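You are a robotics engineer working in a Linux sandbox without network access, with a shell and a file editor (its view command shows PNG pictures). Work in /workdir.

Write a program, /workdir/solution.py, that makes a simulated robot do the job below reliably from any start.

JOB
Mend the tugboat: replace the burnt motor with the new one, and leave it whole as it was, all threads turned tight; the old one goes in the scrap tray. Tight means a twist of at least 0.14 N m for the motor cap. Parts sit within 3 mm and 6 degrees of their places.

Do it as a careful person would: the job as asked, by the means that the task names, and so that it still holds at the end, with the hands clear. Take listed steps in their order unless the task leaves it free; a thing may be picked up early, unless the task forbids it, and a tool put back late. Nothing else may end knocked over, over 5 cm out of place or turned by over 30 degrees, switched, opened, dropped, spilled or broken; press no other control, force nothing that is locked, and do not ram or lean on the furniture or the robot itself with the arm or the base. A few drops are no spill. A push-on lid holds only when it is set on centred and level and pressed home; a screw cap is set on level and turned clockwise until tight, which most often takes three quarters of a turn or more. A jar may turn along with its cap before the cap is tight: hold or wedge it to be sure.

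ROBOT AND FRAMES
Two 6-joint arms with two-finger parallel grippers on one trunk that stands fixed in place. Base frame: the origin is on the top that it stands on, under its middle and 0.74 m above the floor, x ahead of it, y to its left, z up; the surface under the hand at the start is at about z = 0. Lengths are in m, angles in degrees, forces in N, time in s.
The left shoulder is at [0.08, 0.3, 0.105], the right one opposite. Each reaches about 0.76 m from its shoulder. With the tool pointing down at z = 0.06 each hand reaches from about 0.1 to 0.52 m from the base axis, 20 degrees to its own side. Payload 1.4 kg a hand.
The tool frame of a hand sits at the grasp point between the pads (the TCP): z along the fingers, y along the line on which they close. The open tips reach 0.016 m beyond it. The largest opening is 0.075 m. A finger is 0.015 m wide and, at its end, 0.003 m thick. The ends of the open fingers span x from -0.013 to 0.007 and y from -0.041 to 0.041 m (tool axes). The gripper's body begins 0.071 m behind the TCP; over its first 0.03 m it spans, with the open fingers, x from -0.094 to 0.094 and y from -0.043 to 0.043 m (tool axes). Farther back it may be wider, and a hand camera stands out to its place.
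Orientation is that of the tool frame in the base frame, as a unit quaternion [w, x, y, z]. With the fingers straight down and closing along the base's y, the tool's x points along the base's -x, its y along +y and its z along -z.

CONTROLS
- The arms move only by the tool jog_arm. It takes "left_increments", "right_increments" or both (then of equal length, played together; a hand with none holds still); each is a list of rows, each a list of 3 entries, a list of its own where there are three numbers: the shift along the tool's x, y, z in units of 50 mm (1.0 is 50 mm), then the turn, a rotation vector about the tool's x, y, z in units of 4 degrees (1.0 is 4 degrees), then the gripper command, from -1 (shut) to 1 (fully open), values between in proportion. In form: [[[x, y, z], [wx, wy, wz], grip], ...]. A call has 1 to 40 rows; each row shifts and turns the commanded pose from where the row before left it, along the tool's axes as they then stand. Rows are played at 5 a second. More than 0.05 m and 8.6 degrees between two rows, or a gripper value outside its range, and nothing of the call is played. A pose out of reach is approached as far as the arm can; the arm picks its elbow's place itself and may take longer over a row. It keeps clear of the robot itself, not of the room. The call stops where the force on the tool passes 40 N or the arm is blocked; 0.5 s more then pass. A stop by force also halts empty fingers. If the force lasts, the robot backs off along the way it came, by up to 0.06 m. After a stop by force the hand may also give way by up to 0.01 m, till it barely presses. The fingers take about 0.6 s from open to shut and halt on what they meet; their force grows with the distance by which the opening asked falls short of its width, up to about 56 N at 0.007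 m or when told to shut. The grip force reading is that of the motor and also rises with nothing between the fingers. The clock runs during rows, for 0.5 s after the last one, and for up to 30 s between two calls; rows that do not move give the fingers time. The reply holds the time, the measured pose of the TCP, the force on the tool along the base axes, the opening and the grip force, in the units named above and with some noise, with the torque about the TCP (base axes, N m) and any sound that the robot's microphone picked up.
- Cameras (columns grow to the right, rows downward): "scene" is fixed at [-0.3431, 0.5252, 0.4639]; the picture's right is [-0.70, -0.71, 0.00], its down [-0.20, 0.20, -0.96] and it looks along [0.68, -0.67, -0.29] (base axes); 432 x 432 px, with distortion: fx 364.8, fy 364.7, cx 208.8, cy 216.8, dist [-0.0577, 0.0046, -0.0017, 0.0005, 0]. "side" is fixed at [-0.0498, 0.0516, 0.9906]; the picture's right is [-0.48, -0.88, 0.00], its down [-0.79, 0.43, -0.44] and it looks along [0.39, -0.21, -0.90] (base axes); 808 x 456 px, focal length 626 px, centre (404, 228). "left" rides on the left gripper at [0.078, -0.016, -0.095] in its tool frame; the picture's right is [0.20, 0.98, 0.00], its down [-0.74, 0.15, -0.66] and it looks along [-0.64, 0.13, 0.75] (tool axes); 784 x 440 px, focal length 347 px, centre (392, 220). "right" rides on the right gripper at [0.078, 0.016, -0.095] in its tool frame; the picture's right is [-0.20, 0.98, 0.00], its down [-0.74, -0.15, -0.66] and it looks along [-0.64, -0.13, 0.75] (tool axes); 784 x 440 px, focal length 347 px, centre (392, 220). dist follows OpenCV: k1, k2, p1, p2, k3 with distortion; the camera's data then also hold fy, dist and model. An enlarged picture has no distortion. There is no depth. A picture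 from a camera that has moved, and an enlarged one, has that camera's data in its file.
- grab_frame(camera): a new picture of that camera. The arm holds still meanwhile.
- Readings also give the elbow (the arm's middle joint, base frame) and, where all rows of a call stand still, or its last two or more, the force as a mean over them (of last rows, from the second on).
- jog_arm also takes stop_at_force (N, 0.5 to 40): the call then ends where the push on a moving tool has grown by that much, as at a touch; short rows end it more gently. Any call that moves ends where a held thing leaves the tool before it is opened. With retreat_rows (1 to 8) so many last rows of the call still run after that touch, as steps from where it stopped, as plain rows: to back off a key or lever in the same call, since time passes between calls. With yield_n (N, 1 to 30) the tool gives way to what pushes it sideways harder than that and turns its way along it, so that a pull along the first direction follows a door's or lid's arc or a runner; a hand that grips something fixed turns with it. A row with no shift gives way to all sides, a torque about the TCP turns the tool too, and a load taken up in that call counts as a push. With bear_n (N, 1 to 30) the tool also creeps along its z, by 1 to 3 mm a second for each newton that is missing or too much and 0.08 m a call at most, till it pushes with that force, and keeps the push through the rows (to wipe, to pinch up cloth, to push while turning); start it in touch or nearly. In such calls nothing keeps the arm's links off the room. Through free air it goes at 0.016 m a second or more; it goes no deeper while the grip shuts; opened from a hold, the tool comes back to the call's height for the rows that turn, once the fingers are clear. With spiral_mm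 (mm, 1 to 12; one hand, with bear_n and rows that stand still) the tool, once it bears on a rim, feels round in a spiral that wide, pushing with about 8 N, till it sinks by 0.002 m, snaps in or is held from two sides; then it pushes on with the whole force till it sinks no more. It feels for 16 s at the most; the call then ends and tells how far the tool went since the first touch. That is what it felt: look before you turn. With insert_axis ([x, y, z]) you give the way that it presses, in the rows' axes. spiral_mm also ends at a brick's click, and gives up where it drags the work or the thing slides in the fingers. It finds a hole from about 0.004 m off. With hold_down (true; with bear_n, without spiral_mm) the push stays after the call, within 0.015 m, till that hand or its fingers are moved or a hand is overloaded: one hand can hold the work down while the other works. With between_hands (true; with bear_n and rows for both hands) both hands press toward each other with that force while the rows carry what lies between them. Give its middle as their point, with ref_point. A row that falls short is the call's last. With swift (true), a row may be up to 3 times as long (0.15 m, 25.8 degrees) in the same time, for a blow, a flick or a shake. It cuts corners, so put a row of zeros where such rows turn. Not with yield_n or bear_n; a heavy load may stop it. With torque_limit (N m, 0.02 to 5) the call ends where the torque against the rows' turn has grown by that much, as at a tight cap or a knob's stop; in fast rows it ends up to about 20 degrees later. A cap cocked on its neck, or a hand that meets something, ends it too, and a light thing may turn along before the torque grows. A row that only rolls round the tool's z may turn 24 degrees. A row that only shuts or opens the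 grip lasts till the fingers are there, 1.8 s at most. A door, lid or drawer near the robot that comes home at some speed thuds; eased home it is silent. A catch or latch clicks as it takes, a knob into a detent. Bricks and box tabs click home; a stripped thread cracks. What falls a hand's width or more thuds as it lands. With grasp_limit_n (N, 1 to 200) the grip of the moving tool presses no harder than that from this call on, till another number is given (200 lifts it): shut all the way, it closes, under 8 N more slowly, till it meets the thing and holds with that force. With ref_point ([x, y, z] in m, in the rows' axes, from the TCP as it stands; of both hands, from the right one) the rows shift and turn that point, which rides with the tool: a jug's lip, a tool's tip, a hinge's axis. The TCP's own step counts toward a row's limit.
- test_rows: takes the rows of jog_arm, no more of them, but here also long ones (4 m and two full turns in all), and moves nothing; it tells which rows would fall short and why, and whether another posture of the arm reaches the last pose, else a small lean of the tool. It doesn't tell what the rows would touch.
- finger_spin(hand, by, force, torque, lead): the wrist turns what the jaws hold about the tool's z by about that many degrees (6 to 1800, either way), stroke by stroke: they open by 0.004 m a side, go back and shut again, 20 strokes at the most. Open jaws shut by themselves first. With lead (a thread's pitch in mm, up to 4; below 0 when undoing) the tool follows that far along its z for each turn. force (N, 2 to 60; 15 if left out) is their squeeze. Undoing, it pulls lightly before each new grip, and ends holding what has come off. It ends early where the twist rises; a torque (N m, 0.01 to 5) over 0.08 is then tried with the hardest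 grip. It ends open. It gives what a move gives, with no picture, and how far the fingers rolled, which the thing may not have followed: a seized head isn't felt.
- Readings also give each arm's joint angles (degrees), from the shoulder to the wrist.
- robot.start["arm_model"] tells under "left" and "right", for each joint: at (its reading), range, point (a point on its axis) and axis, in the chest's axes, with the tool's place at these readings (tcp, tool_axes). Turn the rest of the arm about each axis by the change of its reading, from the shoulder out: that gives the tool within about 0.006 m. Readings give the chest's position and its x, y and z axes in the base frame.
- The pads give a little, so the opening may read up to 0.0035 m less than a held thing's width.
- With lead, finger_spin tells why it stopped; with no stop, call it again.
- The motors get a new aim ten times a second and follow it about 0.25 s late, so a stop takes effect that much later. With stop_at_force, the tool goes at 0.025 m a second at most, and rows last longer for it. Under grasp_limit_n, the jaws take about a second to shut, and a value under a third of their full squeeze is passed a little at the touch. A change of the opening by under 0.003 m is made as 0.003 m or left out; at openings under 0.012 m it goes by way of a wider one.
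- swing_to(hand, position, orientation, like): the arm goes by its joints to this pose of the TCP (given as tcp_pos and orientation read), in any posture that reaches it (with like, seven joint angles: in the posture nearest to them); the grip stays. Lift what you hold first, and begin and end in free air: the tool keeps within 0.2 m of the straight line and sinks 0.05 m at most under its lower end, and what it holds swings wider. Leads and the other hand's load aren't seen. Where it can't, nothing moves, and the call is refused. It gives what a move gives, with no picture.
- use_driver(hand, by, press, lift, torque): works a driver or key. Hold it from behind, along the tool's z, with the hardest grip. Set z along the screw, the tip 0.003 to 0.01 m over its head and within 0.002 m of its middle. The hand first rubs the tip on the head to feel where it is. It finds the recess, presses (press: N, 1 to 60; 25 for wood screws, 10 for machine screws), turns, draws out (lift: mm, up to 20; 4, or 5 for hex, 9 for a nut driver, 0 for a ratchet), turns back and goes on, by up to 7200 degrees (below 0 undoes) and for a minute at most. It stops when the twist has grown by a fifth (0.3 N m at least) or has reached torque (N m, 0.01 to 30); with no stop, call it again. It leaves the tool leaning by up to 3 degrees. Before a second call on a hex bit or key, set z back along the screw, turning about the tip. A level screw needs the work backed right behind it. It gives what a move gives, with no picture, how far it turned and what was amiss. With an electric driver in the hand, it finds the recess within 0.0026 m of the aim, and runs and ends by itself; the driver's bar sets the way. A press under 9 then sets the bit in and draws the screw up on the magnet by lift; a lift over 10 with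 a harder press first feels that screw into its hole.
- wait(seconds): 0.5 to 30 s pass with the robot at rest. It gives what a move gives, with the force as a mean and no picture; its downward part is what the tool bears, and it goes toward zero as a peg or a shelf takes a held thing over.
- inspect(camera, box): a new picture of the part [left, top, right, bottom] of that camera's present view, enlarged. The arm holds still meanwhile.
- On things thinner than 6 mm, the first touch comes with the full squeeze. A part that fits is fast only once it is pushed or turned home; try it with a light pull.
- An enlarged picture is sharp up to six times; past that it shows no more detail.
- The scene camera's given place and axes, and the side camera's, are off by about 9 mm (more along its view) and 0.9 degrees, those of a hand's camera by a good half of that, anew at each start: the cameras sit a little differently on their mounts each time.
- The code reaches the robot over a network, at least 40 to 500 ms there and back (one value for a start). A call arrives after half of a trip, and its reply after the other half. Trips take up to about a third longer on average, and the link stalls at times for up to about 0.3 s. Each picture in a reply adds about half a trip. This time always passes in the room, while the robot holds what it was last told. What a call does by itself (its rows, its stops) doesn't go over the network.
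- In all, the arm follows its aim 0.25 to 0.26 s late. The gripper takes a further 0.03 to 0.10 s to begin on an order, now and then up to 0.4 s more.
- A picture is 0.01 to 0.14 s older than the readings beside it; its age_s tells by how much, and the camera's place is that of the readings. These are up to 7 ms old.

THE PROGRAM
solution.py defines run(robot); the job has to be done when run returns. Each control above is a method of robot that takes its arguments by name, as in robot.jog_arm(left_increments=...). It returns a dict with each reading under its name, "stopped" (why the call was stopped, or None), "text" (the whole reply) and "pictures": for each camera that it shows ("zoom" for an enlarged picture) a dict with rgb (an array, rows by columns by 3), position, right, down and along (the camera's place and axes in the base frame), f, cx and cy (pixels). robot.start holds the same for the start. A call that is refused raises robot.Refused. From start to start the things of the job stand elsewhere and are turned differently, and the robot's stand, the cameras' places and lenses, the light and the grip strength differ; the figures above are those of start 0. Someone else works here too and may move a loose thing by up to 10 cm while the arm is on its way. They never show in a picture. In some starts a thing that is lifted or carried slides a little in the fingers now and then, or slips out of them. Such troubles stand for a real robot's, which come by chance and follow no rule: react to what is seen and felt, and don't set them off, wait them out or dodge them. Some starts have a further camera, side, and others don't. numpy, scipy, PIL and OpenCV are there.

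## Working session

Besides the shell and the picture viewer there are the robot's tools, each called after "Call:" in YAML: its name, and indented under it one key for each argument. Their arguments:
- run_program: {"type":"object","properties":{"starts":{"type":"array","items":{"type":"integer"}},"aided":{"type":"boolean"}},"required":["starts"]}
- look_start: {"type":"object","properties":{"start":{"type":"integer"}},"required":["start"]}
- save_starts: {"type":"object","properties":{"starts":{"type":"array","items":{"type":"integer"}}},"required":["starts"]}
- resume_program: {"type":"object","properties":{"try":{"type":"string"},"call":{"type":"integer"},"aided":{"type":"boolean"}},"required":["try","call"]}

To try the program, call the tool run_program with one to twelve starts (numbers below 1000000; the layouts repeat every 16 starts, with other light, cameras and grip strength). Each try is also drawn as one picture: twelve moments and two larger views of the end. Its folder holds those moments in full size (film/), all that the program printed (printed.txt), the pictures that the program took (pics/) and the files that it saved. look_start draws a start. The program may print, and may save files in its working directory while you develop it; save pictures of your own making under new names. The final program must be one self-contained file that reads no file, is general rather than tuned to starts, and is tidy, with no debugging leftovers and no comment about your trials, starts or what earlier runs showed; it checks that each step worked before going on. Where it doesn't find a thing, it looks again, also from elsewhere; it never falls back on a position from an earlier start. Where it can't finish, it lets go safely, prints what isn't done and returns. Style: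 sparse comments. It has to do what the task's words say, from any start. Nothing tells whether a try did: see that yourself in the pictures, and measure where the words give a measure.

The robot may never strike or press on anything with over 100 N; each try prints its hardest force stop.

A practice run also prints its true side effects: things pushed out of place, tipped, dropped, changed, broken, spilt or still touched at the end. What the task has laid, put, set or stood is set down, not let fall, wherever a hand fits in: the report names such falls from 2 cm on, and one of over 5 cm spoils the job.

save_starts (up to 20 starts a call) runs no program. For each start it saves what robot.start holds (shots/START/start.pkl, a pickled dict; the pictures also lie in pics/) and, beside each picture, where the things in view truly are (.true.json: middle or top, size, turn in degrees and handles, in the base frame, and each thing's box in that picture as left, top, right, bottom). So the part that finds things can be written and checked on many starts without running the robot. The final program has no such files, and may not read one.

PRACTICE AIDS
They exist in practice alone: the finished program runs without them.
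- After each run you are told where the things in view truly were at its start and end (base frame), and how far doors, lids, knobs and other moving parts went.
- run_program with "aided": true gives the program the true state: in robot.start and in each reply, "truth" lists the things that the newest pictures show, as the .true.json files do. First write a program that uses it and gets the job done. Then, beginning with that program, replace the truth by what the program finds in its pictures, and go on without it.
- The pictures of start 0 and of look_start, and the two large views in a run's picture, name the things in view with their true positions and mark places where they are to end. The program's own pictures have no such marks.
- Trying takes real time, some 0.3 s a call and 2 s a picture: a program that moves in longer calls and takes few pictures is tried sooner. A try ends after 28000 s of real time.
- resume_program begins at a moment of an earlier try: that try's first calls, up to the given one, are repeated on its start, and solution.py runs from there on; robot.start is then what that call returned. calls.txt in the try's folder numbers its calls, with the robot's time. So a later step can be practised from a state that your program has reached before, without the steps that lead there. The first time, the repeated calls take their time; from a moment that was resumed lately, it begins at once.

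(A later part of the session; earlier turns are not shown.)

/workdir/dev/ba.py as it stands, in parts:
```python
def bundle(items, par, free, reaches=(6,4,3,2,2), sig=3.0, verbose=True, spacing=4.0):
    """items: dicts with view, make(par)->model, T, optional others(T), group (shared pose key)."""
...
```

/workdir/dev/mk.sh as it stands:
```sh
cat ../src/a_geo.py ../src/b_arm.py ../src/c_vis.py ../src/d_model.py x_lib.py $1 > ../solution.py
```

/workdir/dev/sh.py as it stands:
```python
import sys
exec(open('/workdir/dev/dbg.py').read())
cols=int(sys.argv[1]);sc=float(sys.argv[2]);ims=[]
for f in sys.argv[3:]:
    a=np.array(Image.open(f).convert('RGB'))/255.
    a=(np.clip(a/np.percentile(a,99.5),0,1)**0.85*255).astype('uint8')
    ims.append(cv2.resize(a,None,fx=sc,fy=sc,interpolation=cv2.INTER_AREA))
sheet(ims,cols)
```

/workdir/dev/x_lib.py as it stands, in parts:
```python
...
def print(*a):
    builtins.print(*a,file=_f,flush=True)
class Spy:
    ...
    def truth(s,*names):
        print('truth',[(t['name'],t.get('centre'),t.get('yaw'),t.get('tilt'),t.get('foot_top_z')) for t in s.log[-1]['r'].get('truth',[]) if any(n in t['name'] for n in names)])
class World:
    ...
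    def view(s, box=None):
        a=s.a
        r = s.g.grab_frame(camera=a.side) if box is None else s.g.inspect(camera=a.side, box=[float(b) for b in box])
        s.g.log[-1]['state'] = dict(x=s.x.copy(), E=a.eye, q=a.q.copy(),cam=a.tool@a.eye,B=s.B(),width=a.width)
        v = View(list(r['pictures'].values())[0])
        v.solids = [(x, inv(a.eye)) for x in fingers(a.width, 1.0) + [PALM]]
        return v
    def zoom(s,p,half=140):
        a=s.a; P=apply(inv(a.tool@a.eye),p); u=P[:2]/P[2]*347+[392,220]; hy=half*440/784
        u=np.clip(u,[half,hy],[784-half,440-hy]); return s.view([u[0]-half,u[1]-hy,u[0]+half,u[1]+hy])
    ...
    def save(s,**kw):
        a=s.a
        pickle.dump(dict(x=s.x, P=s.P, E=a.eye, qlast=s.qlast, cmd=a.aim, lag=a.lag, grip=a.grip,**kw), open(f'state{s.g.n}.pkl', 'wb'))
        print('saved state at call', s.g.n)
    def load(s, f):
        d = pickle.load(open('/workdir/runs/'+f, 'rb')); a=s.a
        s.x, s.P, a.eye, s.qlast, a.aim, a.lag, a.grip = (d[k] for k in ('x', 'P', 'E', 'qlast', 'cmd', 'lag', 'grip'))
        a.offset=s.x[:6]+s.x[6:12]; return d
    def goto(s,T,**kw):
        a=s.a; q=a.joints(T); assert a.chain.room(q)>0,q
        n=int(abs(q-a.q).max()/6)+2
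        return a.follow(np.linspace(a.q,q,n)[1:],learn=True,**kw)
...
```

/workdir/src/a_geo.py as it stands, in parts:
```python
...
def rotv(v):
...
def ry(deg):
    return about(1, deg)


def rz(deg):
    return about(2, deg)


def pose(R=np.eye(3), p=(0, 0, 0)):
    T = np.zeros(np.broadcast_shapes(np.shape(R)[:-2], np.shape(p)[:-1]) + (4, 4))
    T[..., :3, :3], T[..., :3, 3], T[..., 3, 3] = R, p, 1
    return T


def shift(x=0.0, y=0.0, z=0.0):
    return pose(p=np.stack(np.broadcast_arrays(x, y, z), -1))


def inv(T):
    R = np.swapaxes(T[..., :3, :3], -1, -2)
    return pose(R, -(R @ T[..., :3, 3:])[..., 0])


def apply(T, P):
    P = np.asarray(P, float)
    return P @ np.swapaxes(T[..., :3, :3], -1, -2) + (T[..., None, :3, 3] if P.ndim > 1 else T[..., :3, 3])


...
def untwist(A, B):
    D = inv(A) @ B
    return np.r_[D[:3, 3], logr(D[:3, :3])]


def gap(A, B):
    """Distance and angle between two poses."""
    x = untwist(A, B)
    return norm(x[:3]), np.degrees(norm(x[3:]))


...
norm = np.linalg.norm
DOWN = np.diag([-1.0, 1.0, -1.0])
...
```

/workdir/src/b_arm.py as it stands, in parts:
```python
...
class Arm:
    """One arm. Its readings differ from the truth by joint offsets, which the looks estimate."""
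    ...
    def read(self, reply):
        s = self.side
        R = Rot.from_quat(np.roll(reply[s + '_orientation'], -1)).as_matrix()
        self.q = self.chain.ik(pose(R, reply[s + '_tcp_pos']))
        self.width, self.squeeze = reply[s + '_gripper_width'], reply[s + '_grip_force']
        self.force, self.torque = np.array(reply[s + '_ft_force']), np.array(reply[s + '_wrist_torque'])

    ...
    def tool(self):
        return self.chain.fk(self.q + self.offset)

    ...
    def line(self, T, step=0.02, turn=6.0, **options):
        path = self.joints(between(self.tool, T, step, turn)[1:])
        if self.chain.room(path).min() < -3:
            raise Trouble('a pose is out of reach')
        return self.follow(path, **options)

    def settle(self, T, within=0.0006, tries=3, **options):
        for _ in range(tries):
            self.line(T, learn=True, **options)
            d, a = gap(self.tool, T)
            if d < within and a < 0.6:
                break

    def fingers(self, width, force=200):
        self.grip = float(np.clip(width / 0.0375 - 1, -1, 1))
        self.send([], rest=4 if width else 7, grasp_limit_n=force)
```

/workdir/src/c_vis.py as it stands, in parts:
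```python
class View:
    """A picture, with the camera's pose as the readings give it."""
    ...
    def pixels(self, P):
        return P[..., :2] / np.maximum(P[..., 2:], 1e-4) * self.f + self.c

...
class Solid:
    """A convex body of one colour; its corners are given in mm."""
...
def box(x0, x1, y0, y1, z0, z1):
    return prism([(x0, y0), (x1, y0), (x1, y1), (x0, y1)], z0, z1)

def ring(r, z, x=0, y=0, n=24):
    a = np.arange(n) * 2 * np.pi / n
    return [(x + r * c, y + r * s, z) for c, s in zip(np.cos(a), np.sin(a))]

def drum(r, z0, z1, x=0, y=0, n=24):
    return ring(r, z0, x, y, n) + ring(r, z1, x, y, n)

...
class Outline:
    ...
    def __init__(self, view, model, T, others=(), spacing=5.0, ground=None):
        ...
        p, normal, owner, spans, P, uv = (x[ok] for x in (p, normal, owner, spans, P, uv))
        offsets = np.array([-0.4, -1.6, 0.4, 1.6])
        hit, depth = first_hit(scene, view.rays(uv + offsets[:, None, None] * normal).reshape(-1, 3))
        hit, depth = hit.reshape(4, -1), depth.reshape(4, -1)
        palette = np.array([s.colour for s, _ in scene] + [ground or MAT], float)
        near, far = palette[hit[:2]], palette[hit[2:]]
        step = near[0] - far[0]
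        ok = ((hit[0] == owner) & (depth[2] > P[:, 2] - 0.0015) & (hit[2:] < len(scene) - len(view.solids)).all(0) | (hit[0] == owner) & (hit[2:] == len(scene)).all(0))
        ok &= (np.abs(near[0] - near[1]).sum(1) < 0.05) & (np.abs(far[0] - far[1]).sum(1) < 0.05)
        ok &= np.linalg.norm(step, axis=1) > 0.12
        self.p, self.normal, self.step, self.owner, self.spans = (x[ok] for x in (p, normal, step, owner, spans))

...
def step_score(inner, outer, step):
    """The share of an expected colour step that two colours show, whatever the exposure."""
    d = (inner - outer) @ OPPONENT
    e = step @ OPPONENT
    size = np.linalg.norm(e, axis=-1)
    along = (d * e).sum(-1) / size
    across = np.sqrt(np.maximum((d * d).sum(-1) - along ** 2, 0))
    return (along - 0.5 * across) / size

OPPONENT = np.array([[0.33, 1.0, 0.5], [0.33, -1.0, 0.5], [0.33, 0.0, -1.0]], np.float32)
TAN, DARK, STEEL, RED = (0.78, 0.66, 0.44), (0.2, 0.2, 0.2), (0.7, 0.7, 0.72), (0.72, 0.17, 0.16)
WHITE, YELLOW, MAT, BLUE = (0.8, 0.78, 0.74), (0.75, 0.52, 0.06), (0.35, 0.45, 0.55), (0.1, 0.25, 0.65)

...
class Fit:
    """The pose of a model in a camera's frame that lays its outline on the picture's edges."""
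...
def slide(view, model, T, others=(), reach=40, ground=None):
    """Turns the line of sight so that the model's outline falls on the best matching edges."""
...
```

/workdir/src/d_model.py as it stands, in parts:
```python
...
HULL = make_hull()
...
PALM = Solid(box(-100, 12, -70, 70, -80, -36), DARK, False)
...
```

View /tmp/a.png

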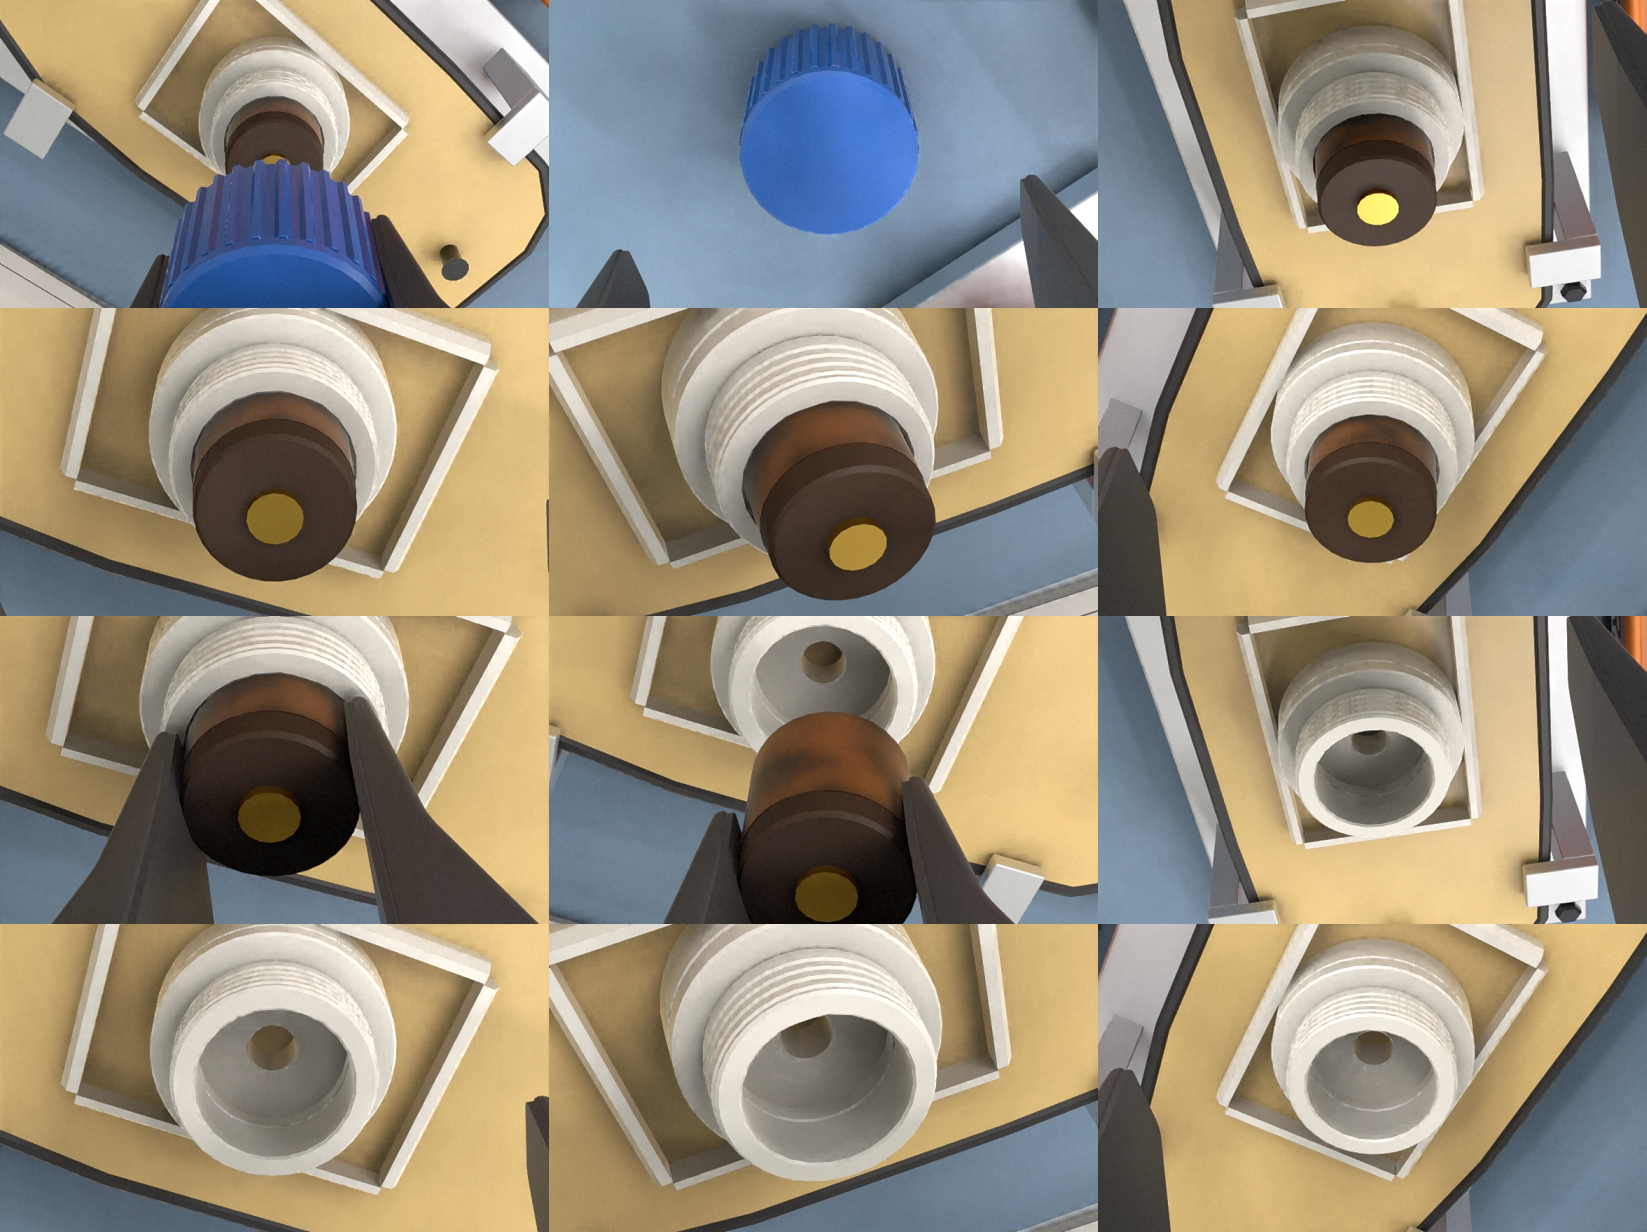

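```bash
cd /workdir/dev; cat > dbg.py <<'EOF'
import json,pickle,glob,os
for _n in sorted(glob.glob('/workdir/src/[a-y]_*.py')): exec(compile(open(_n).read(),_n,'exec'))
from PIL import Image
def load_run(d):
    d=d if os.path.isdir(d) else '/workdir/runs/'+d
    log=pickle.load(open(d+'/log.pkl','rb'))
    files=sorted((f for f in glob.glob(d+'/pics/*.png') if not os.path.basename(f).startswith('000')),key=lambda f:int(os.path.basename(f).split('_')[0]))
    n=sum(len(l['r']['pictures']) for l in log); files=files[-n:]
    out=[];last=None;k=0
    for l in log:
        if 'left_tcp_pos' in l['r']: last=l['r']
        for c,p in l['r']['pictures'].items():
            p=dict(p); p['rgb']=np.array(Image.open(files[k]).convert('RGB')); p['file']=files[k]; k+=1
            out.append((l,last,p))
    return log,out
def draw(view,fits,scale=1,gain=True):
    a=view.img/np.percentile(view.img,99)
    o=(np.clip(a,0,1)**0.8*255).astype('uint8')
    o=cv2.resize(o,None,fx=scale,fy=scale,interpolation=cv2.INTER_CUBIC)
    for f in fits:
        if not hasattr(f,'edge'): continue
        uv=view.pixels(apply(f.T,f.edge.p))
        for p,g in zip(uv,f.good):
            cv2.circle(o,tuple(((p+0.5)*scale*16-8).astype(int)),16,(0,255,0) if g else (255,0,255),-1,cv2.LINE_AA,4)
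    return o
def wire(o,view,scene,scale=1,col=(0,255,255)):
    for s,T in scene:
        P=apply(T,s.v)
        if P[:,2].min()<0.001: continue
        hull=cv2.convexHull(((view.pixels(P)+0.5)*scale-0.5).astype('f4'))
        cv2.polylines(o,[(hull*16).astype('i4')],True,col,1,cv2.LINE_AA,4)
def sheet(ims,cols,out='/tmp/a.png'):
    h=max(i.shape[0] for i in ims);w=max(i.shape[1] for i in ims)
    M=np.zeros((h*((len(ims)+cols-1)//cols),w*cols,3),'uint8')
    for k,i in enumerate(ims): M[h*(k//cols):h*(k//cols)+i.shape[0],w*(k%cols):w*(k%cols)+i.shape[1]]=i
    Image.fromarray(M).save(out)
np.set_printoptions(precision=2,suppress=True,linewidth=160)
EOF
cat > t12.py <<'EOF'
exec(open('dbg.py').read()); exec(open('ba.py').read())
BROWN=(0.25,0.17,0.14); GREY=(0.55,0.54,0.5); BRASS=(0.7,0.55,0.15); LIGHT=(0.9,0.88,0.84)
def common(p):
    X,Y,t,z=p['cx'],p['cy'],p['ct'],p['cz']
    m=[Solid(box(s*(X-t),s*X,-Y+t,Y-t,44,z),LIGHT) for s in (-1,1)]+[Solid(box(-X+t,X-t,s*(Y-t),s*Y,44,z),LIGHT) for s in (-1,1)]
    return HULL+m+[Solid(drum(p['kr'],44,p['kz'],n=36),WHITE)]
def empty(p): return common(p)+[Solid(drum(p['nr'],p['nz']-.3,p['nz'],n=36),(1,.98,.94)),Solid(drum(p['br'],p['nz'],p['nz']+.02,n=36),GREY)]
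def burnt(p): return common(p)+[Solid(drum(p['nr'],p['nz']-.3,p['nz'],n=36),(1,.98,.94)),Solid(drum(p['mr'],p['nz'],p['mz'],n=36),BROWN),Solid(drum(p['ur'],p['mz'],p['uz'],n=24),BRASS)]
def capped(p): return common(p)+[Solid(drum(p['pr'],56.2,p['pz']-1,n=36)+ring(p['pr']-1,p['pz'],n=36),BLUE)]
items=[]
log,pics=load_run('015_start1')
for l,r,p in pics:
    n=l['n']
    if not (10<=n<=20 or n>=52): continue
    st=l['state']; v=View(p); v.solids=[(x,inv(st['E'])) for x in fingers(st['width'],1.0)+[PALM]]
    mk=burnt if n<30 else empty
    if l['name']=='grab_frame':
        T=Fit(v,HULL,inv(st['cam'])@st['B'],[0.02]*3+[0.08]*3).T; key=n; v0=v
    else: print(gap(v0.T,v.T),v.f,v.c)
    items.append(dict(view=v,make=mk,T=T,group=key,zoom=1 if l['name']=='grab_frame' else 2.5))
log,pics=load_run('010_start1')
E=st['E']
for l,r,p in pics[1:]:
    v=View(p); v.solids=[(x,inv(E)) for x in fingers(0.075,1.0)+[PALM]]
    if l['name']=='grab_frame':
        T=inv(v.T)@st['B']; T=Fit(v,HULL,T,[0.02]*3+[0.08]*3,start=slide(v,HULL,T)).T; key=l['n']+100
    items.append(dict(view=v,make=capped,T=T,group=key,zoom=1 if l['name']=='grab_frame' else 2))
par=dict(cx=32,cy=23,ct=2.5,cz=49,kr=19.5,kz=56,nr=16,nz=66,br=12.5,mr=12,mz=79,ur=4.2,uz=80.5,pr=19.2,pz=85)
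par=bundle(items,par,list(par),reaches=(8,6,4,3,2,2))
ims=[]
for it in (items[3],items[5],items[11],items[13],items[21],items[23]):
    o=draw(it['view'],[]); wire(o,it['view'],[(s,it['T']) for s in it['make'](par)[len(HULL):]]); ims.append(o)
sheet(ims,2)
EOF
python3 t12.py
```

```text
(np.float64(0.0), np.float64(0.00840367191421408)) 1359.9 [306.5 323.5]
(np.float64(0.00010000000000003), np.float64(0.018771329512918433)) 1360.6 [380.9 588. ]
(np.float64(0.0), np.float64(0.014049241642926641)) 1359.9 [552.5 666.4]
(np.float64(0.00010000000000000324), np.float64(0.012362656142782346)) 1360.6 [424.8 372. ]
(np.float64(0.00014142135623730577), np.float64(0.008860484038382941)) 1359.9 [271.2 314.9]
(np.float64(9.999999999996336e-05), np.float64(0.019470064323365326)) 1359.9 [352.3 568.4]
(np.float64(0.0), np.float64(0.03068727655309381)) 1360.6 [593.8 688.7]
(np.float64(0.00010000000000005851), np.float64(0.025492389385283972)) 1360.6 [430.7 379.4]
reach 8 share 0.466 med 1.158
reach 6 share 0.526 med 0.914
reach 4 share 0.545 med 0.87
reach 3 share 0.565 med 0.804
reach 2 share 0.596 med 0.729
reach 2 share 0.62 med 0.647
cx=32.00, cy=22.93, ct=2.55, cz=47.76, kr=20.22, kz=54.57, nr=16.26, nz=64.54, br=12.58, mr=12.40, mz=77.10, ur=4.05, uz=79.86, pr=19.95, pz=83.86
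```

View /tmp/a.png

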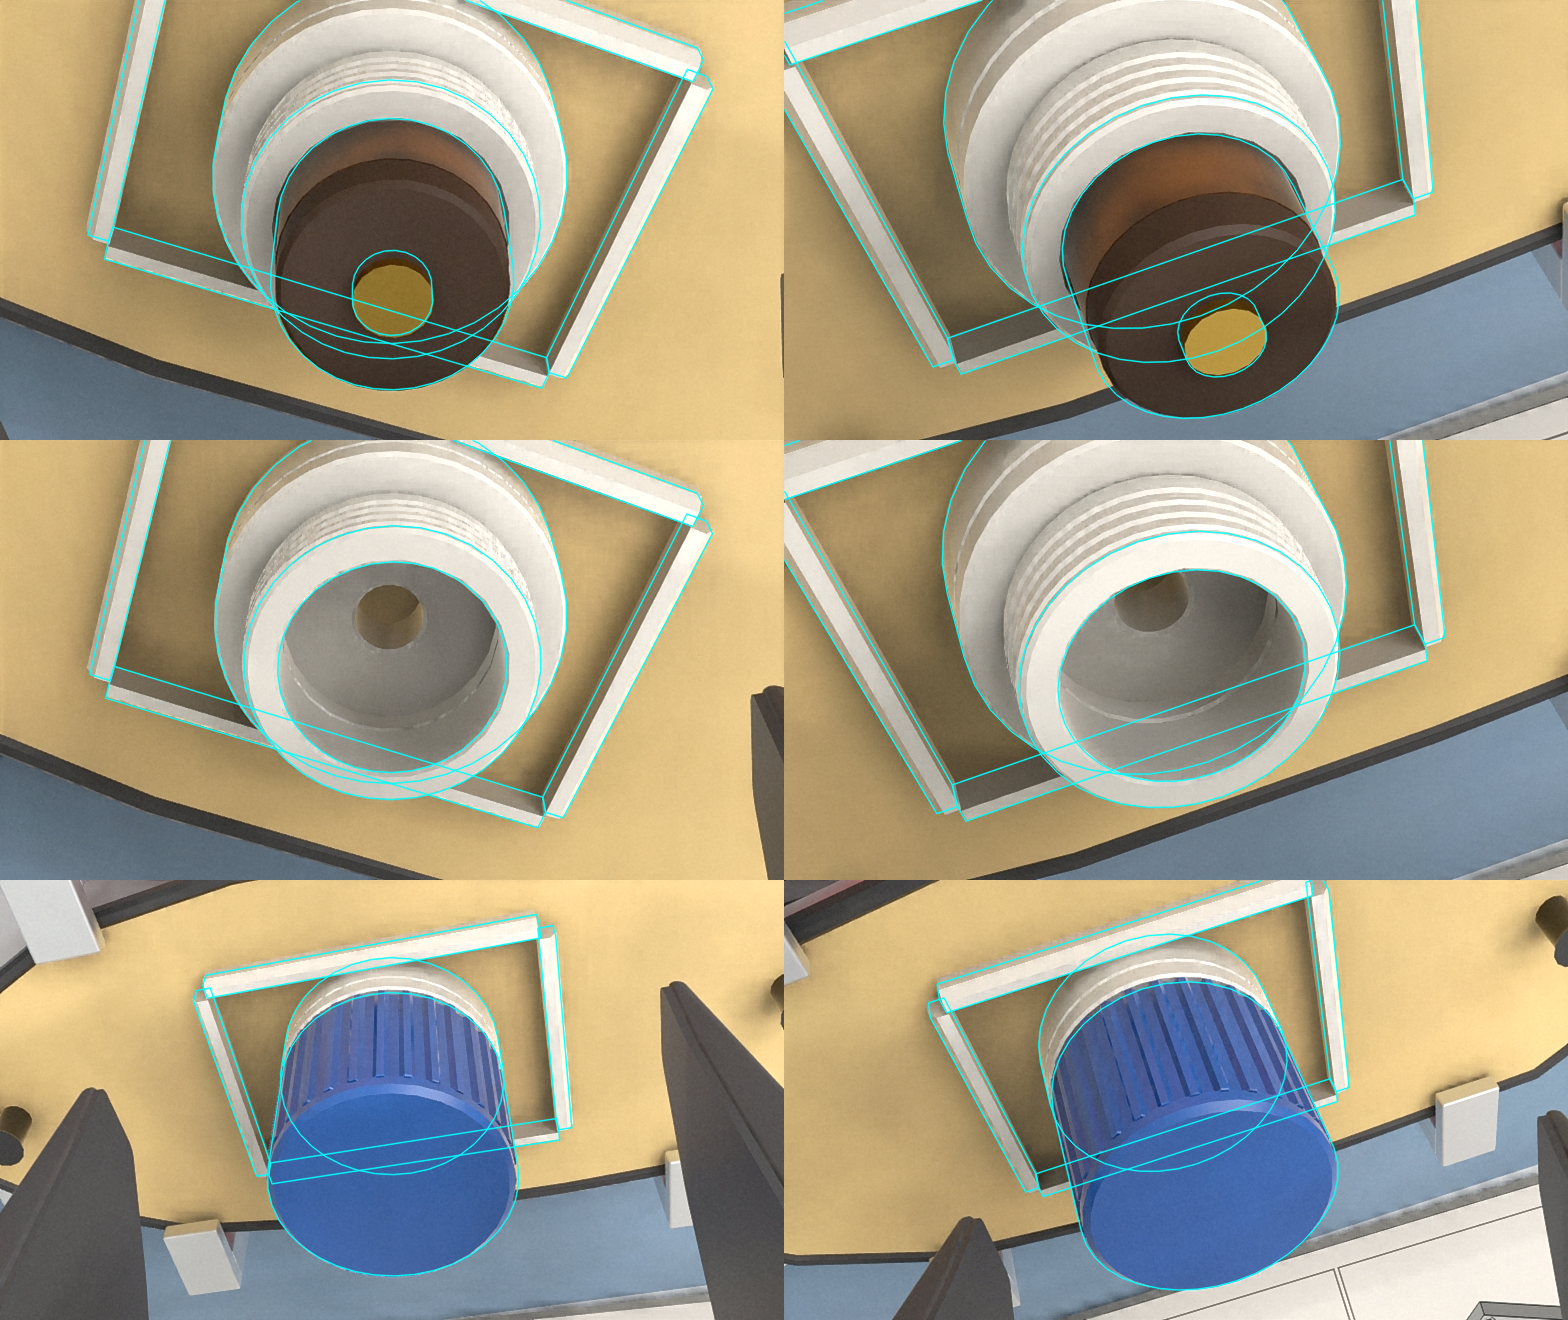

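```bash
cd /workdir/dev; cat > e11.py <<'EOF'
def lean(p,deg):
    az=np.arctan2(p[1]+0.3,p[0]-0.06); return rotv(np.radians(deg)*np.array([np.sin(az),-np.cos(az),0]))
def main(g):
    a = Arm(g,'right'); w = World(g, a, [0.297, -0.11, -90]); w.load('015_start1/state62.pkl')
    D = lambda x,y,z,yaw=0: pose(rz(yaw) @ DOWN, [x,y,z])
    m=np.array([0.138,-0.001,0.012])
    w.goto(D(0.2,-0.05,0.13,60))
    for yaw,l,p in [(90,0,[0.16,-0.02,0.10]),(90,0,[0.145,-0.005,0.05]),(140,0,[0.15,-0.005,0.05]),(90,25,[0.15,-0.01,0.05]),(90,0,[0.16,-0.02,0.12])]:
        w.goto(pose(lean(p,l)@rz(yaw)@DOWN,p)); w.view(); w.zoom(m,70)
    g.truth('new'); w.save()
EOF
sh mk.sh e11.py; wc -l ../runs/015_start1/calls.txt
```

```text
272 ../runs/015_start1/calls.txt
```

Call:
resume_program:
  try: "015_start1"
  call: 272
  aided: true

```text
start 1: the program ran to its end; ended at 447 s after 16 calls; force stops 0; side effects: none; picture: runs/016_start1/film.png
truly, at the start (base frame, m): new motor middle [0.138, -0.001, 0.012], turned -52.0 degrees; boat cabin middle [0.297, -0.11, 0.08], turned -90.0 degrees; scrap tray top [0.194, -0.107, 0.004], turned 93.0 degrees; push pin middle [0.357, 0.281, 0.017], turned -90.0 degrees; push pin middle [0.357, 0.335, 0.017], turned -90.0 degrees; drive link middle [0.324, 0.282, 0.017], turned -90.0 degrees; link stand middle [0.337, 0.308, 0.009], turned -90.0 degrees; drive link middle [0.324, 0.336, 0.017], turned -90.0 degrees; drive motor middle [0.244, 0.28, 0.008], turned -94.0 degrees; drive motor middle [0.244, 0.34, 0.008], turned -84.0 degrees; leaflet middle [0.531, 0.48, 0.133], turned -90.0 degrees; drive cover middle [0.167, 0.33, 0.006], turned -94.0 degrees; drive cover middle [0.167, 0.24, 0.006], turned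 -87.0 degrees; scrap tray middle [0.194, -0.107, 0.011], turned 93.0 degrees; leaflet middle [0.516, -0.015, 0.133], turned -92.0 degrees; motor stand middle [0.177, 0.05, 0.006], turned -90.0 degrees
truly, at the end (base frame, m): new motor middle [0.138, -0.001, 0.012], turned -52.0 degrees; motor cap middle [0.29, -0.282, 0.015], turned -62.0 degrees; boat cabin middle [0.201, -0.244, 0.036], turned -90.0 degrees; burnt motor middle [0.197, -0.11, 0.022], turned -70.0 degrees; scrap tray top [0.194, -0.107, 0.004], turned 93.0 degrees; push pin middle [0.357, 0.281, 0.017], turned -90.0 degrees; push pin middle [0.357, 0.335, 0.017], turned -90.0 degrees; drive link middle [0.324, 0.282, 0.017], turned -90.0 degrees; link stand middle [0.337, 0.308, 0.009], turned -90.0 degrees; drive link middle [0.324, 0.336, 0.017], turned -90.0 degrees; motor stand middle [0.177, 0.05, 0.006], turned -90.0 degrees; scrap tray middle [0.194, -0.107, 0.011], turned 93.0 degrees; drive motor middle [0.244, 0.28, 0.008], turned -94.0 degrees; drive motor middle [0.244, 0.34, 0.008], turned -84.0 degrees; leaflet middle [0.531, 0.48, 0.133], turned -90.0 degrees; drive cover middle [0.167, 0.33, 0.006], turned -94.0 degrees
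```

```bash
cd /workdir; cut -c1-170 runs/016_start1/out.txt; python3 dev/sh.py 2 0.9 $(ls runs/016_start1/pics/*.png | tail -10 | head -8)
```

```text
1  r t 429.6 p [201.3 -46.5 130.8] F [-2.6 -6.5 -4.9] M [ 0.14  0.01 -0.03] w 0.0749 0.1 
2  r t 432.0 p [161.  -15.9 100.5] F [ 0.5 -0.9  2.9] M [-0.09  0.1  -0.08] w 0.0749 0.0 
5  r t 434.5 p [143.5  -1.6  50.1] F [1.3 0.8 3.7] M [-0.08  0.1   0.1 ] w 0.0749 0.1 
8  r t 438.1 p [150.9  -0.2  50.4] F [2.2 8.1 1. ] M [-0.1   0.07 -0.11] w 0.0749 0.1 
11  r t 442.0 p [150.4  -4.8  54. ] F [1.8 7.1 2.2] M [-0.13  0.11  0.08] w 0.0749 0.1 
14  r t 445.6 p [160.8 -16.2 118.7] F [-3.  -6.4 -3.8] M [ 0.11 -0.12 -0.1 ] w 0.0749 0.1 
truth [('new motor', [0.138, -0.001, 0.012], -52.0, 90, [-0.005, 0.028])]
saved state at call 16
```

View /tmp/a.png

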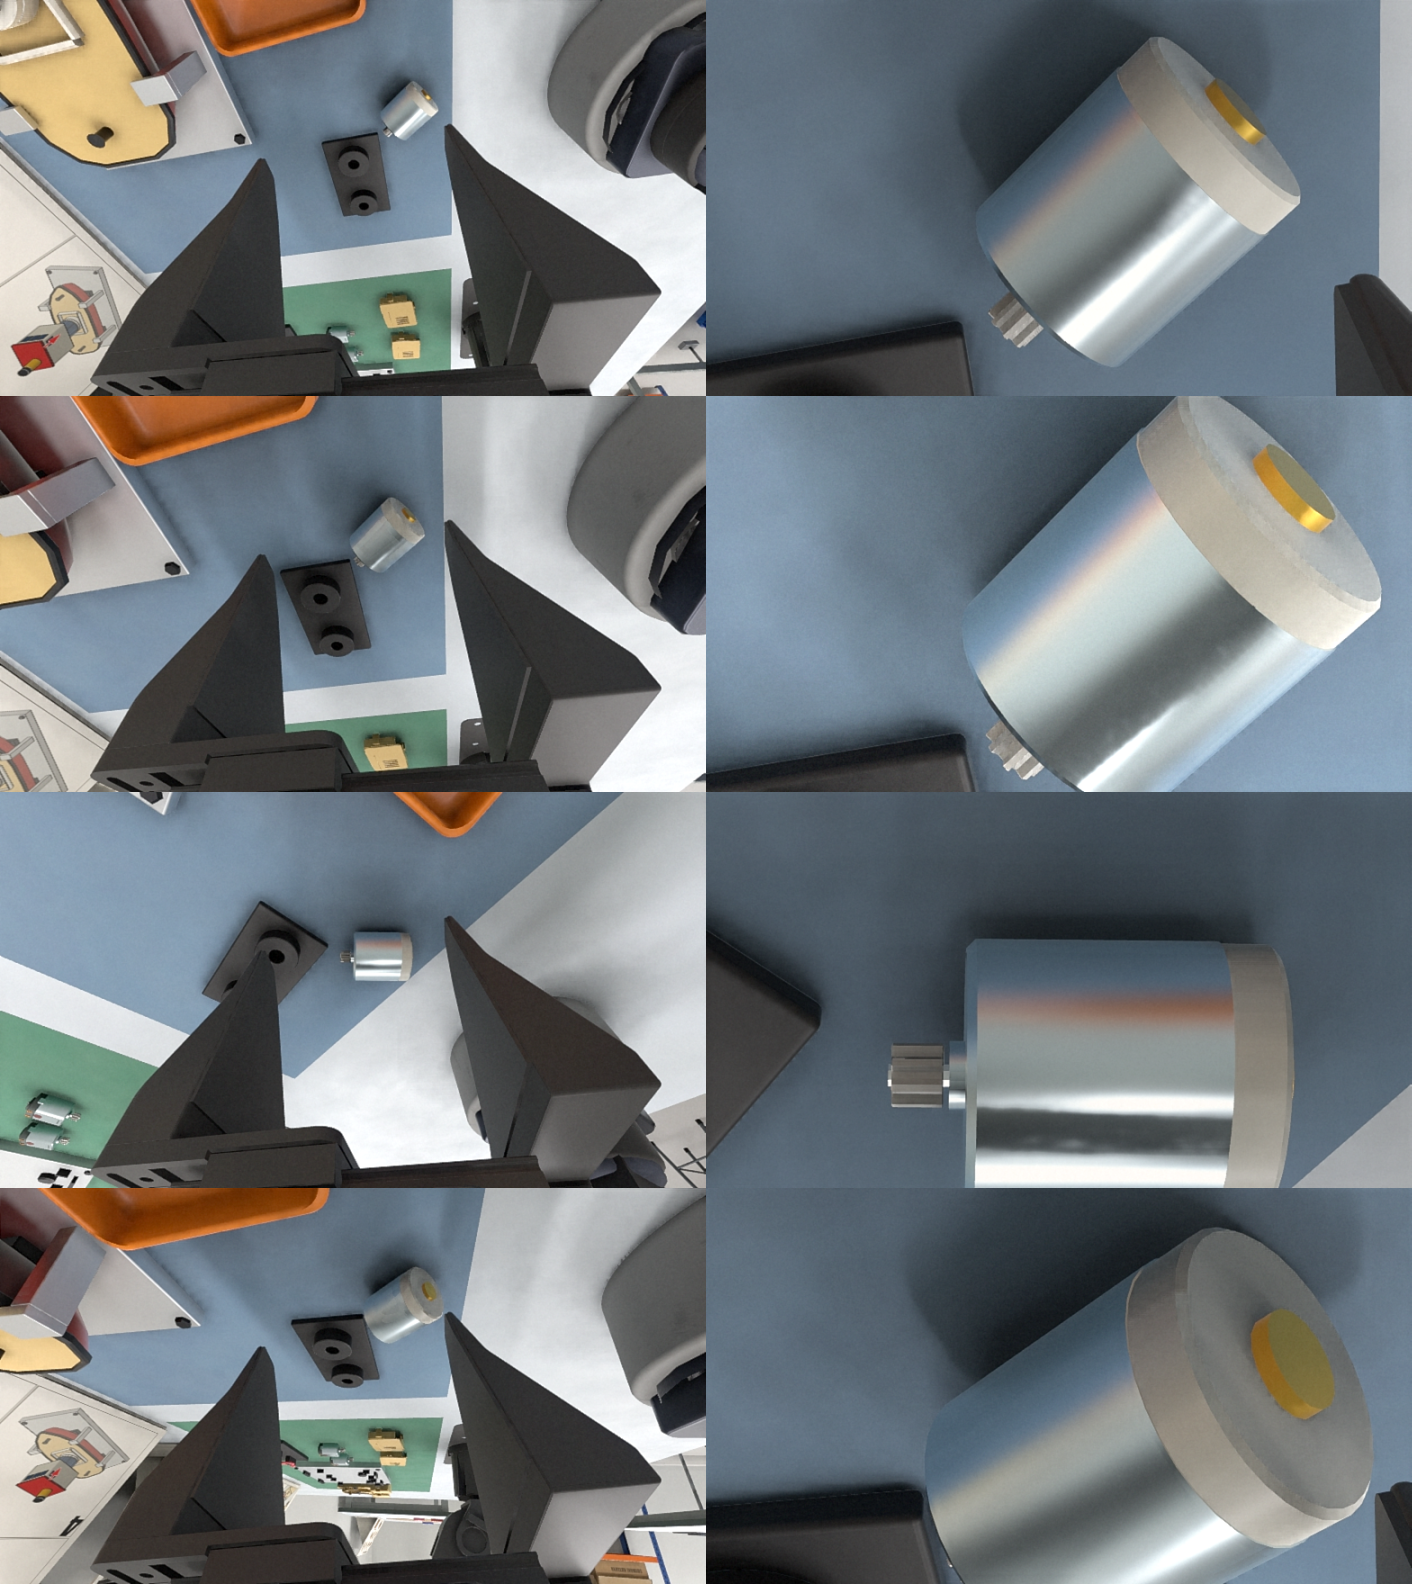

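```bash
cd /workdir/dev; cat > e12.py <<'EOF'
def main(g):
    a = Arm(g,'right'); w = World(g, a, [0.297, -0.11, -90]); w.load('016_start1/state16.pkl')
    D = lambda x,y,z,yaw=0,tilt=0: pose(rz(yaw) @ ry(-tilt) @ DOWN, [x,y,z])
    a.fingers(0.05)
    w.goto(D(0.136,-0.003,0.06,38)); w.view(); a.settle(D(0.136,-0.003,0.019,38)); w.view(); a.fingers(0,25)
    a.line(D(0.136,-0.003,0.12,38)); w.view(); g.truth('new')
    w.goto(D(0.22,-0.15,0.15,38)); w.goto(D(0.33,-0.37,0.13,-15)); a.line(D(0.33,-0.37,0.035,-15)); a.line(D(0.33,-0.37,0.01,-15),step=0.004,stop_at_force=5); print(a.tool[:3,3])
    a.fingers(0.05); a.line(D(0.33,-0.37,0.07,-15)); w.view(); g.truth('new')
    w.goto(D(0.32,-0.367,0.05,-15,35)); w.view(); w.zoom([0.33,-0.37,0.012],80); g.truth('new'); w.save()
EOF
sh mk.sh e12.py; wc -l ../runs/016_start1/calls.txt
```

```text
288 ../runs/016_start1/calls.txt
```

Call:
resume_program:
  try: "016_start1"
  call: 288
  aided: true

```text
start 1: the program ran to its end; ended at 480 s after 20 calls; force stops 0; side effects: none; picture: runs/017_start1/film.png
truly, at the start (base frame, m): new motor middle [0.138, -0.001, 0.012], turned -52.0 degrees; boat cabin middle [0.297, -0.11, 0.08], turned -90.0 degrees; scrap tray top [0.194, -0.107, 0.004], turned 93.0 degrees; push pin middle [0.357, 0.281, 0.017], turned -90.0 degrees; push pin middle [0.357, 0.335, 0.017], turned -90.0 degrees; drive link middle [0.324, 0.282, 0.017], turned -90.0 degrees; link stand middle [0.337, 0.308, 0.009], turned -90.0 degrees; drive link middle [0.324, 0.336, 0.017], turned -90.0 degrees; drive motor middle [0.244, 0.28, 0.008], turned -94.0 degrees; drive motor middle [0.244, 0.34, 0.008], turned -84.0 degrees; leaflet middle [0.531, 0.48, 0.133],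 turned -90.0 degrees; drive cover middle [0.167, 0.33, 0.006], turned -94.0 degrees; drive cover middle [0.167, 0.24, 0.006], turned -87.0 degrees; scrap tray middle [0.194, -0.107, 0.011], turned 93.0 degrees; leaflet middle [0.516, -0.015, 0.133], turned -92.0 degrees; motor stand middle [0.177, 0.05, 0.006], turned -90.0 degrees
truly, at the end (base frame, m): new motor middle [0.341, -0.367, 0.012], turned -104.0 degrees; motor cap middle [0.29, -0.282, 0.015], turned -62.0 degrees; boat cabin middle [0.201, -0.244, 0.036], turned -90.0 degrees; burnt motor middle [0.197, -0.11, 0.022], turned -70.0 degrees; scrap tray top [0.194, -0.107, 0.004], turned 93.0 degrees; push pin middle [0.357, 0.281, 0.017], turned -90.0 degrees; push pin middle [0.357, 0.335, 0.017], turned -90.0 degrees; drive link middle [0.324, 0.282, 0.017], turned -90.0 degrees; link stand middle [0.337, 0.308, 0.009], turned -90.0 degrees; drive link middle [0.324, 0.336, 0.017], turned -90.0 degrees; drive motor middle [0.244, 0.28, 0.008], turned -94.0 degrees; drive motor middle [0.244, 0.34, 0.008], turned -84.0 degrees; leaflet middle [0.531, 0.48, 0.133], turned -90.0 degrees; drive cover middle [0.167, 0.33, 0.006], turned -94.0 degrees; drive cover middle [0.167, 0.24, 0.006], turned -87.0 degrees; scrap tray middle [0.194, -0.107, 0.011], turned 93.0 degrees
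```

```bash
cd /workdir; cut -c1-170 runs/017_start1/out.txt; python3 dev/sh.py 3 0.6 $(ls runs/017_start1/pics/*.png | tail -6)
```

```text
1  r t 448.3 p [160.3 -16.7 118.5] F [-2.6 -6.9 -3. ] M [ 0.11 -0.11 -0.02] w 0.0498 0.0 
2  r t 451.2 p [136.4   1.6  58. ] F [0.2 0.4 3.8] M [-0.08  0.09  0.09] w 0.0498 0.1 
4  r t 453.3 p [133.1  -3.7  21.5] F [0.4 2.5 6.9] M [-0.1  -0.02  0.04] w 0.0498 0.1 
5  r t 454.6 p [134.3  -3.9  22. ] F [0.5 5.1 3.1] M [-0.12  0.03 -0.01] w 0.0498 0.1 
6  r t 456.0 p [132.5  -3.4  21.6] F [1.  2.9 9.1] M [ 0.01  0.06 -0.05] w 0.0498 0.0 
8  r t 459.8 p [131.2   1.6  21.1] F [0.5 1.7 8.1] M [-0.05  0.06 -0.01] w 0.0228 24.8 
9  r t 462.0 p [138.7   0.6 119.4] F [-0.4 -0.5 -4.6] M [0.13 0.09 0.07] w 0.0228 24.8 
truth [('new motor', [0.145, -0.001, 0.109], -52.0, 91, [0.092, 0.126])]
11  r t 464.6 p [ 222.9 -149.   147.9] F [4.5 5.7 2.8] M [-0.04 -0.12 -0.05] w 0.0228 25.0 
12  r t 467.8 p [ 342.8 -369.7  124.7] F [-7.2  3.1 -4.1] M [-0.06  0.1  -0.06] w 0.0228 24.5 
13  r t 470.0 p [ 336.1 -369.2   33.8] F [1.1 0.7 2.9] M [-0.07  0.11 -0.09] w 0.0228 24.3 
14  r t 472.5 p [ 335.8 -369.    16. ] F [-1.2  0.7  1.7] M [-0.1  -0.08 -0.02] w 0.0228 24.1 stopped in row 9 (right hand): the force on the tool changed by as much as w
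[ 0.33 -0.37  0.02]
15  r t 474.3 p [ 338.4 -359.6   17.3] F [-0.9  2.4  2.3] M [-0.08 -0.09  0.02] w 0.0495 0.1 
16  r t 476.1 p [ 332.3 -371.1   69.1] F [-0.8  0.8 -3.8] M [ 0.07 -0.14 -0.05] w 0.0498 0.0 
truth [('new motor', [0.341, -0.367, 0.012], -104.0, 90, [-0.005, 0.028])]
18  r t 479.1 p [ 324.1 -365.9   53.2] F [ 5.4 -1.7  2.5] M [-0.03  0.17 -0.11] w 0.0498 0.1 
truth [('new motor', [0.341, -0.367, 0.012], -104.0, 90, [-0.005, 0.028])]
saved state at call 20
```

View /tmp/a.png

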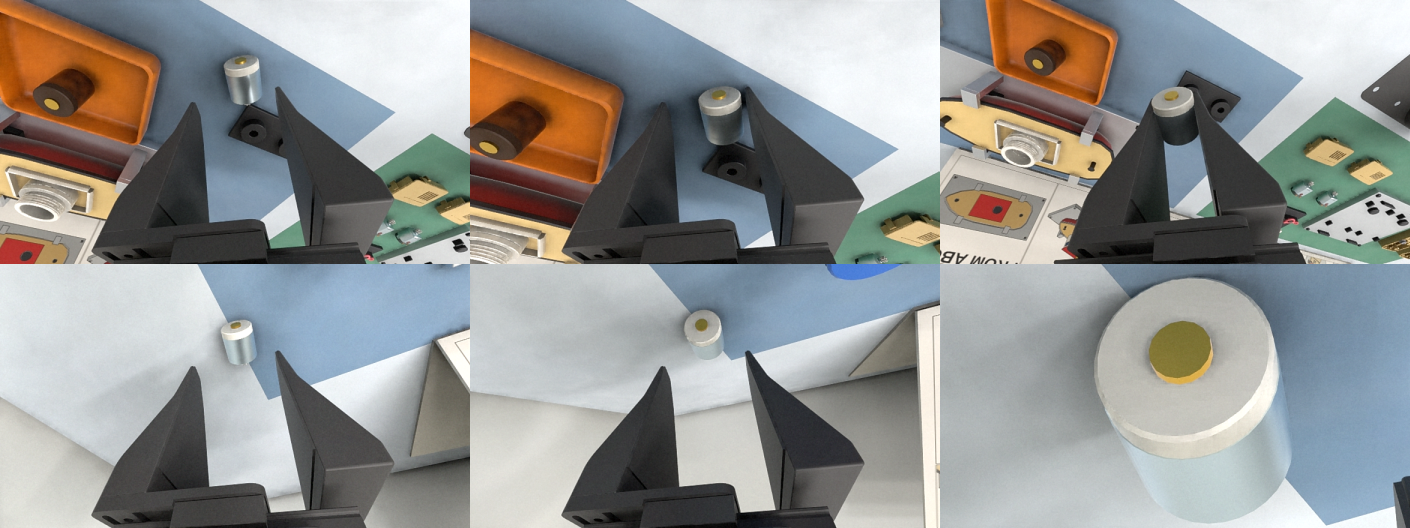

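```bash
cd /workdir/src; python3 - <<'EOF'
s=open('c_vis.py').read()
s=s.replace("""        ok &= (np.abs(near[0] - near[1]).sum(1) < 0.05) & (np.abs(far[0] - far[1]).sum(1) < 0.05)
        ok &= np.linalg.norm(step, axis=1) > 0.12
""","""        ok &= ~(abs(near[0] - near[1]).sum(1) > 0.05) & ~(abs(far[0] - far[1]).sum(1) > 0.05)
        ok &= ~(norm(step, axis=1) < 0.12)
""")
s=s.replace("""    e = step @ OPPONENT
    size = np.linalg.norm(e, axis=-1)
    along = (d * e).sum(-1) / size
    across = np.sqrt(np.maximum((d * d).sum(-1) - along ** 2, 0))
    return (along - 0.5 * across) / size
""","""    e = step @ OPPONENT
    size, seen = norm(e, axis=-1), norm(d, axis=-1)
    along = (d * e).sum(-1) / size
    across = np.sqrt(np.maximum(seen ** 2 - along ** 2, 0))
    return np.where(np.isnan(size), 0.4 * np.tanh(seen / 0.12), (along - 0.5 * across) / size)
""")
s=s.replace("WHITE, YELLOW, MAT, BLUE","ANY, CREAM, BRASS = (np.nan,) * 3, (0.75, 0.73, 0.68), (0.65, 0.5, 0.12)\nWHITE, YELLOW, MAT, BLUE")
open('c_vis.py','w').write(s)
EOF
cd ../dev; cat > t13.py <<'EOF'
exec(open('dbg.py').read()); exec(open('ba.py').read())
def motor(p):
    r,c=p['r'],p['c']
    return [Solid(drum(p['pr'],p['p0'],p['z0'],n=12),ANY),Solid(ring(r-c,p['z0'],n=36)+drum(r,p['z0']+c,p['z1'],n=36),ANY),
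            Solid(drum(r,p['z1'],p['z2']-c,n=36)+ring(r-c,p['z2'],n=36),CREAM),Solid(drum(p['ur'],p['z2'],35.2),BRASS)]
par=dict(r=12,c=0.7,pr=2.8,p0=0.2,z0=6.5,z1=28.5,z2=33.3,ur=4)
items=[]
for run,M in (('016_start1',pose(rz(38)@ry(-90),[0.138,-0.001,0.012])@shift(z=-0.0176)),('017_start1',pose(rz(-14)@ry(-90),[0.341,-0.367,0.012])@shift(z=-0.0176))):
  log,pics=load_run(run)
  for l,r,p in pics:
    if l['name']!='inspect': continue
    st=l['state']; v=View(p); v.solids=[(x,inv(st['E'])) for x in fingers(st['width'],1.0)+[PALM]]
    T0=inv(st['cam'])@M; m=motor(par)
    small=View(dict(p,rgb=cv2.resize(p['rgb'],None,fx=.25,fy=.25,interpolation=cv2.INTER_AREA),f=p['f']/4,cx=p['cx']/4,cy=p['cy']/4))
    T=slide(small,m,T0,reach=40,ground=ANY)
    f=Fit(small,m,T0,[0.01]*3+[0.03]*2+[0.001],start=T,ground=ANY,spacing=3,reaches=(6,4,3,2))
    print(f.share,(st['cam']@f.T@shift(z=0.0176))[:3,3]*1e3)
    items.append(dict(view=v,make=motor,T=f.T,T0=T0,spread=[0.01]*3+[0.03]*2+[0.001],zoom=2,ground=ANY))
par=bundle(items,par,[k for k in par if k!='r'],reaches=(4,4,3,2,2))
ims=[]
for it in items:
    o=draw(it['view'],[]); wire(o,it['view'],[(s,it['T']) for s in it['make'](par)]); ims.append(cv2.resize(o,None,fx=.65,fy=.65,interpolation=cv2.INTER_AREA))
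    print(untwist(it['T0'],it['T'])*1e3)
sheet(ims,3)
EOF
python3 t13.py
```

```text
0.889763779527559 [131.65   1.87  14.3 ]
0.9154929577464789 [130.72   1.17  15.81]
0.9278350515463918 [132.99   1.08  18.96]
0.9470198675496688 [133.28   2.51  17.87]
0.8991596638655462 [131.9   -0.02  13.99]
0.9251700680272109 [ 338.07 -369.33   11.62]
reach 4 share 0.508 med 0.977
reach 4 share 0.679 med 0.649
reach 3 share 0.721 med 0.532
reach 2 share 0.741 med 0.493
reach 2 share 0.754 med 0.426
c=0.72, pr=2.82, p0=0.32, z0=7.01, z1=28.63, z2=33.67, ur=4.01
[  3.86   5.29   3.18 -12.81  -9.78  -0.03]
[  4.37   5.8    4.22 -13.59 -10.04  -0.02]
[  6.42   4.86   2.4  -21.06 -21.01   0.03]
[  6.45   4.84   1.49 -26.73 -10.69  -0.01]
[  4.05   3.37   4.21 -17.8   -2.32   0.11]
[  0.16  -2.94   2.37  -1.63 -14.73  -0.01]
```

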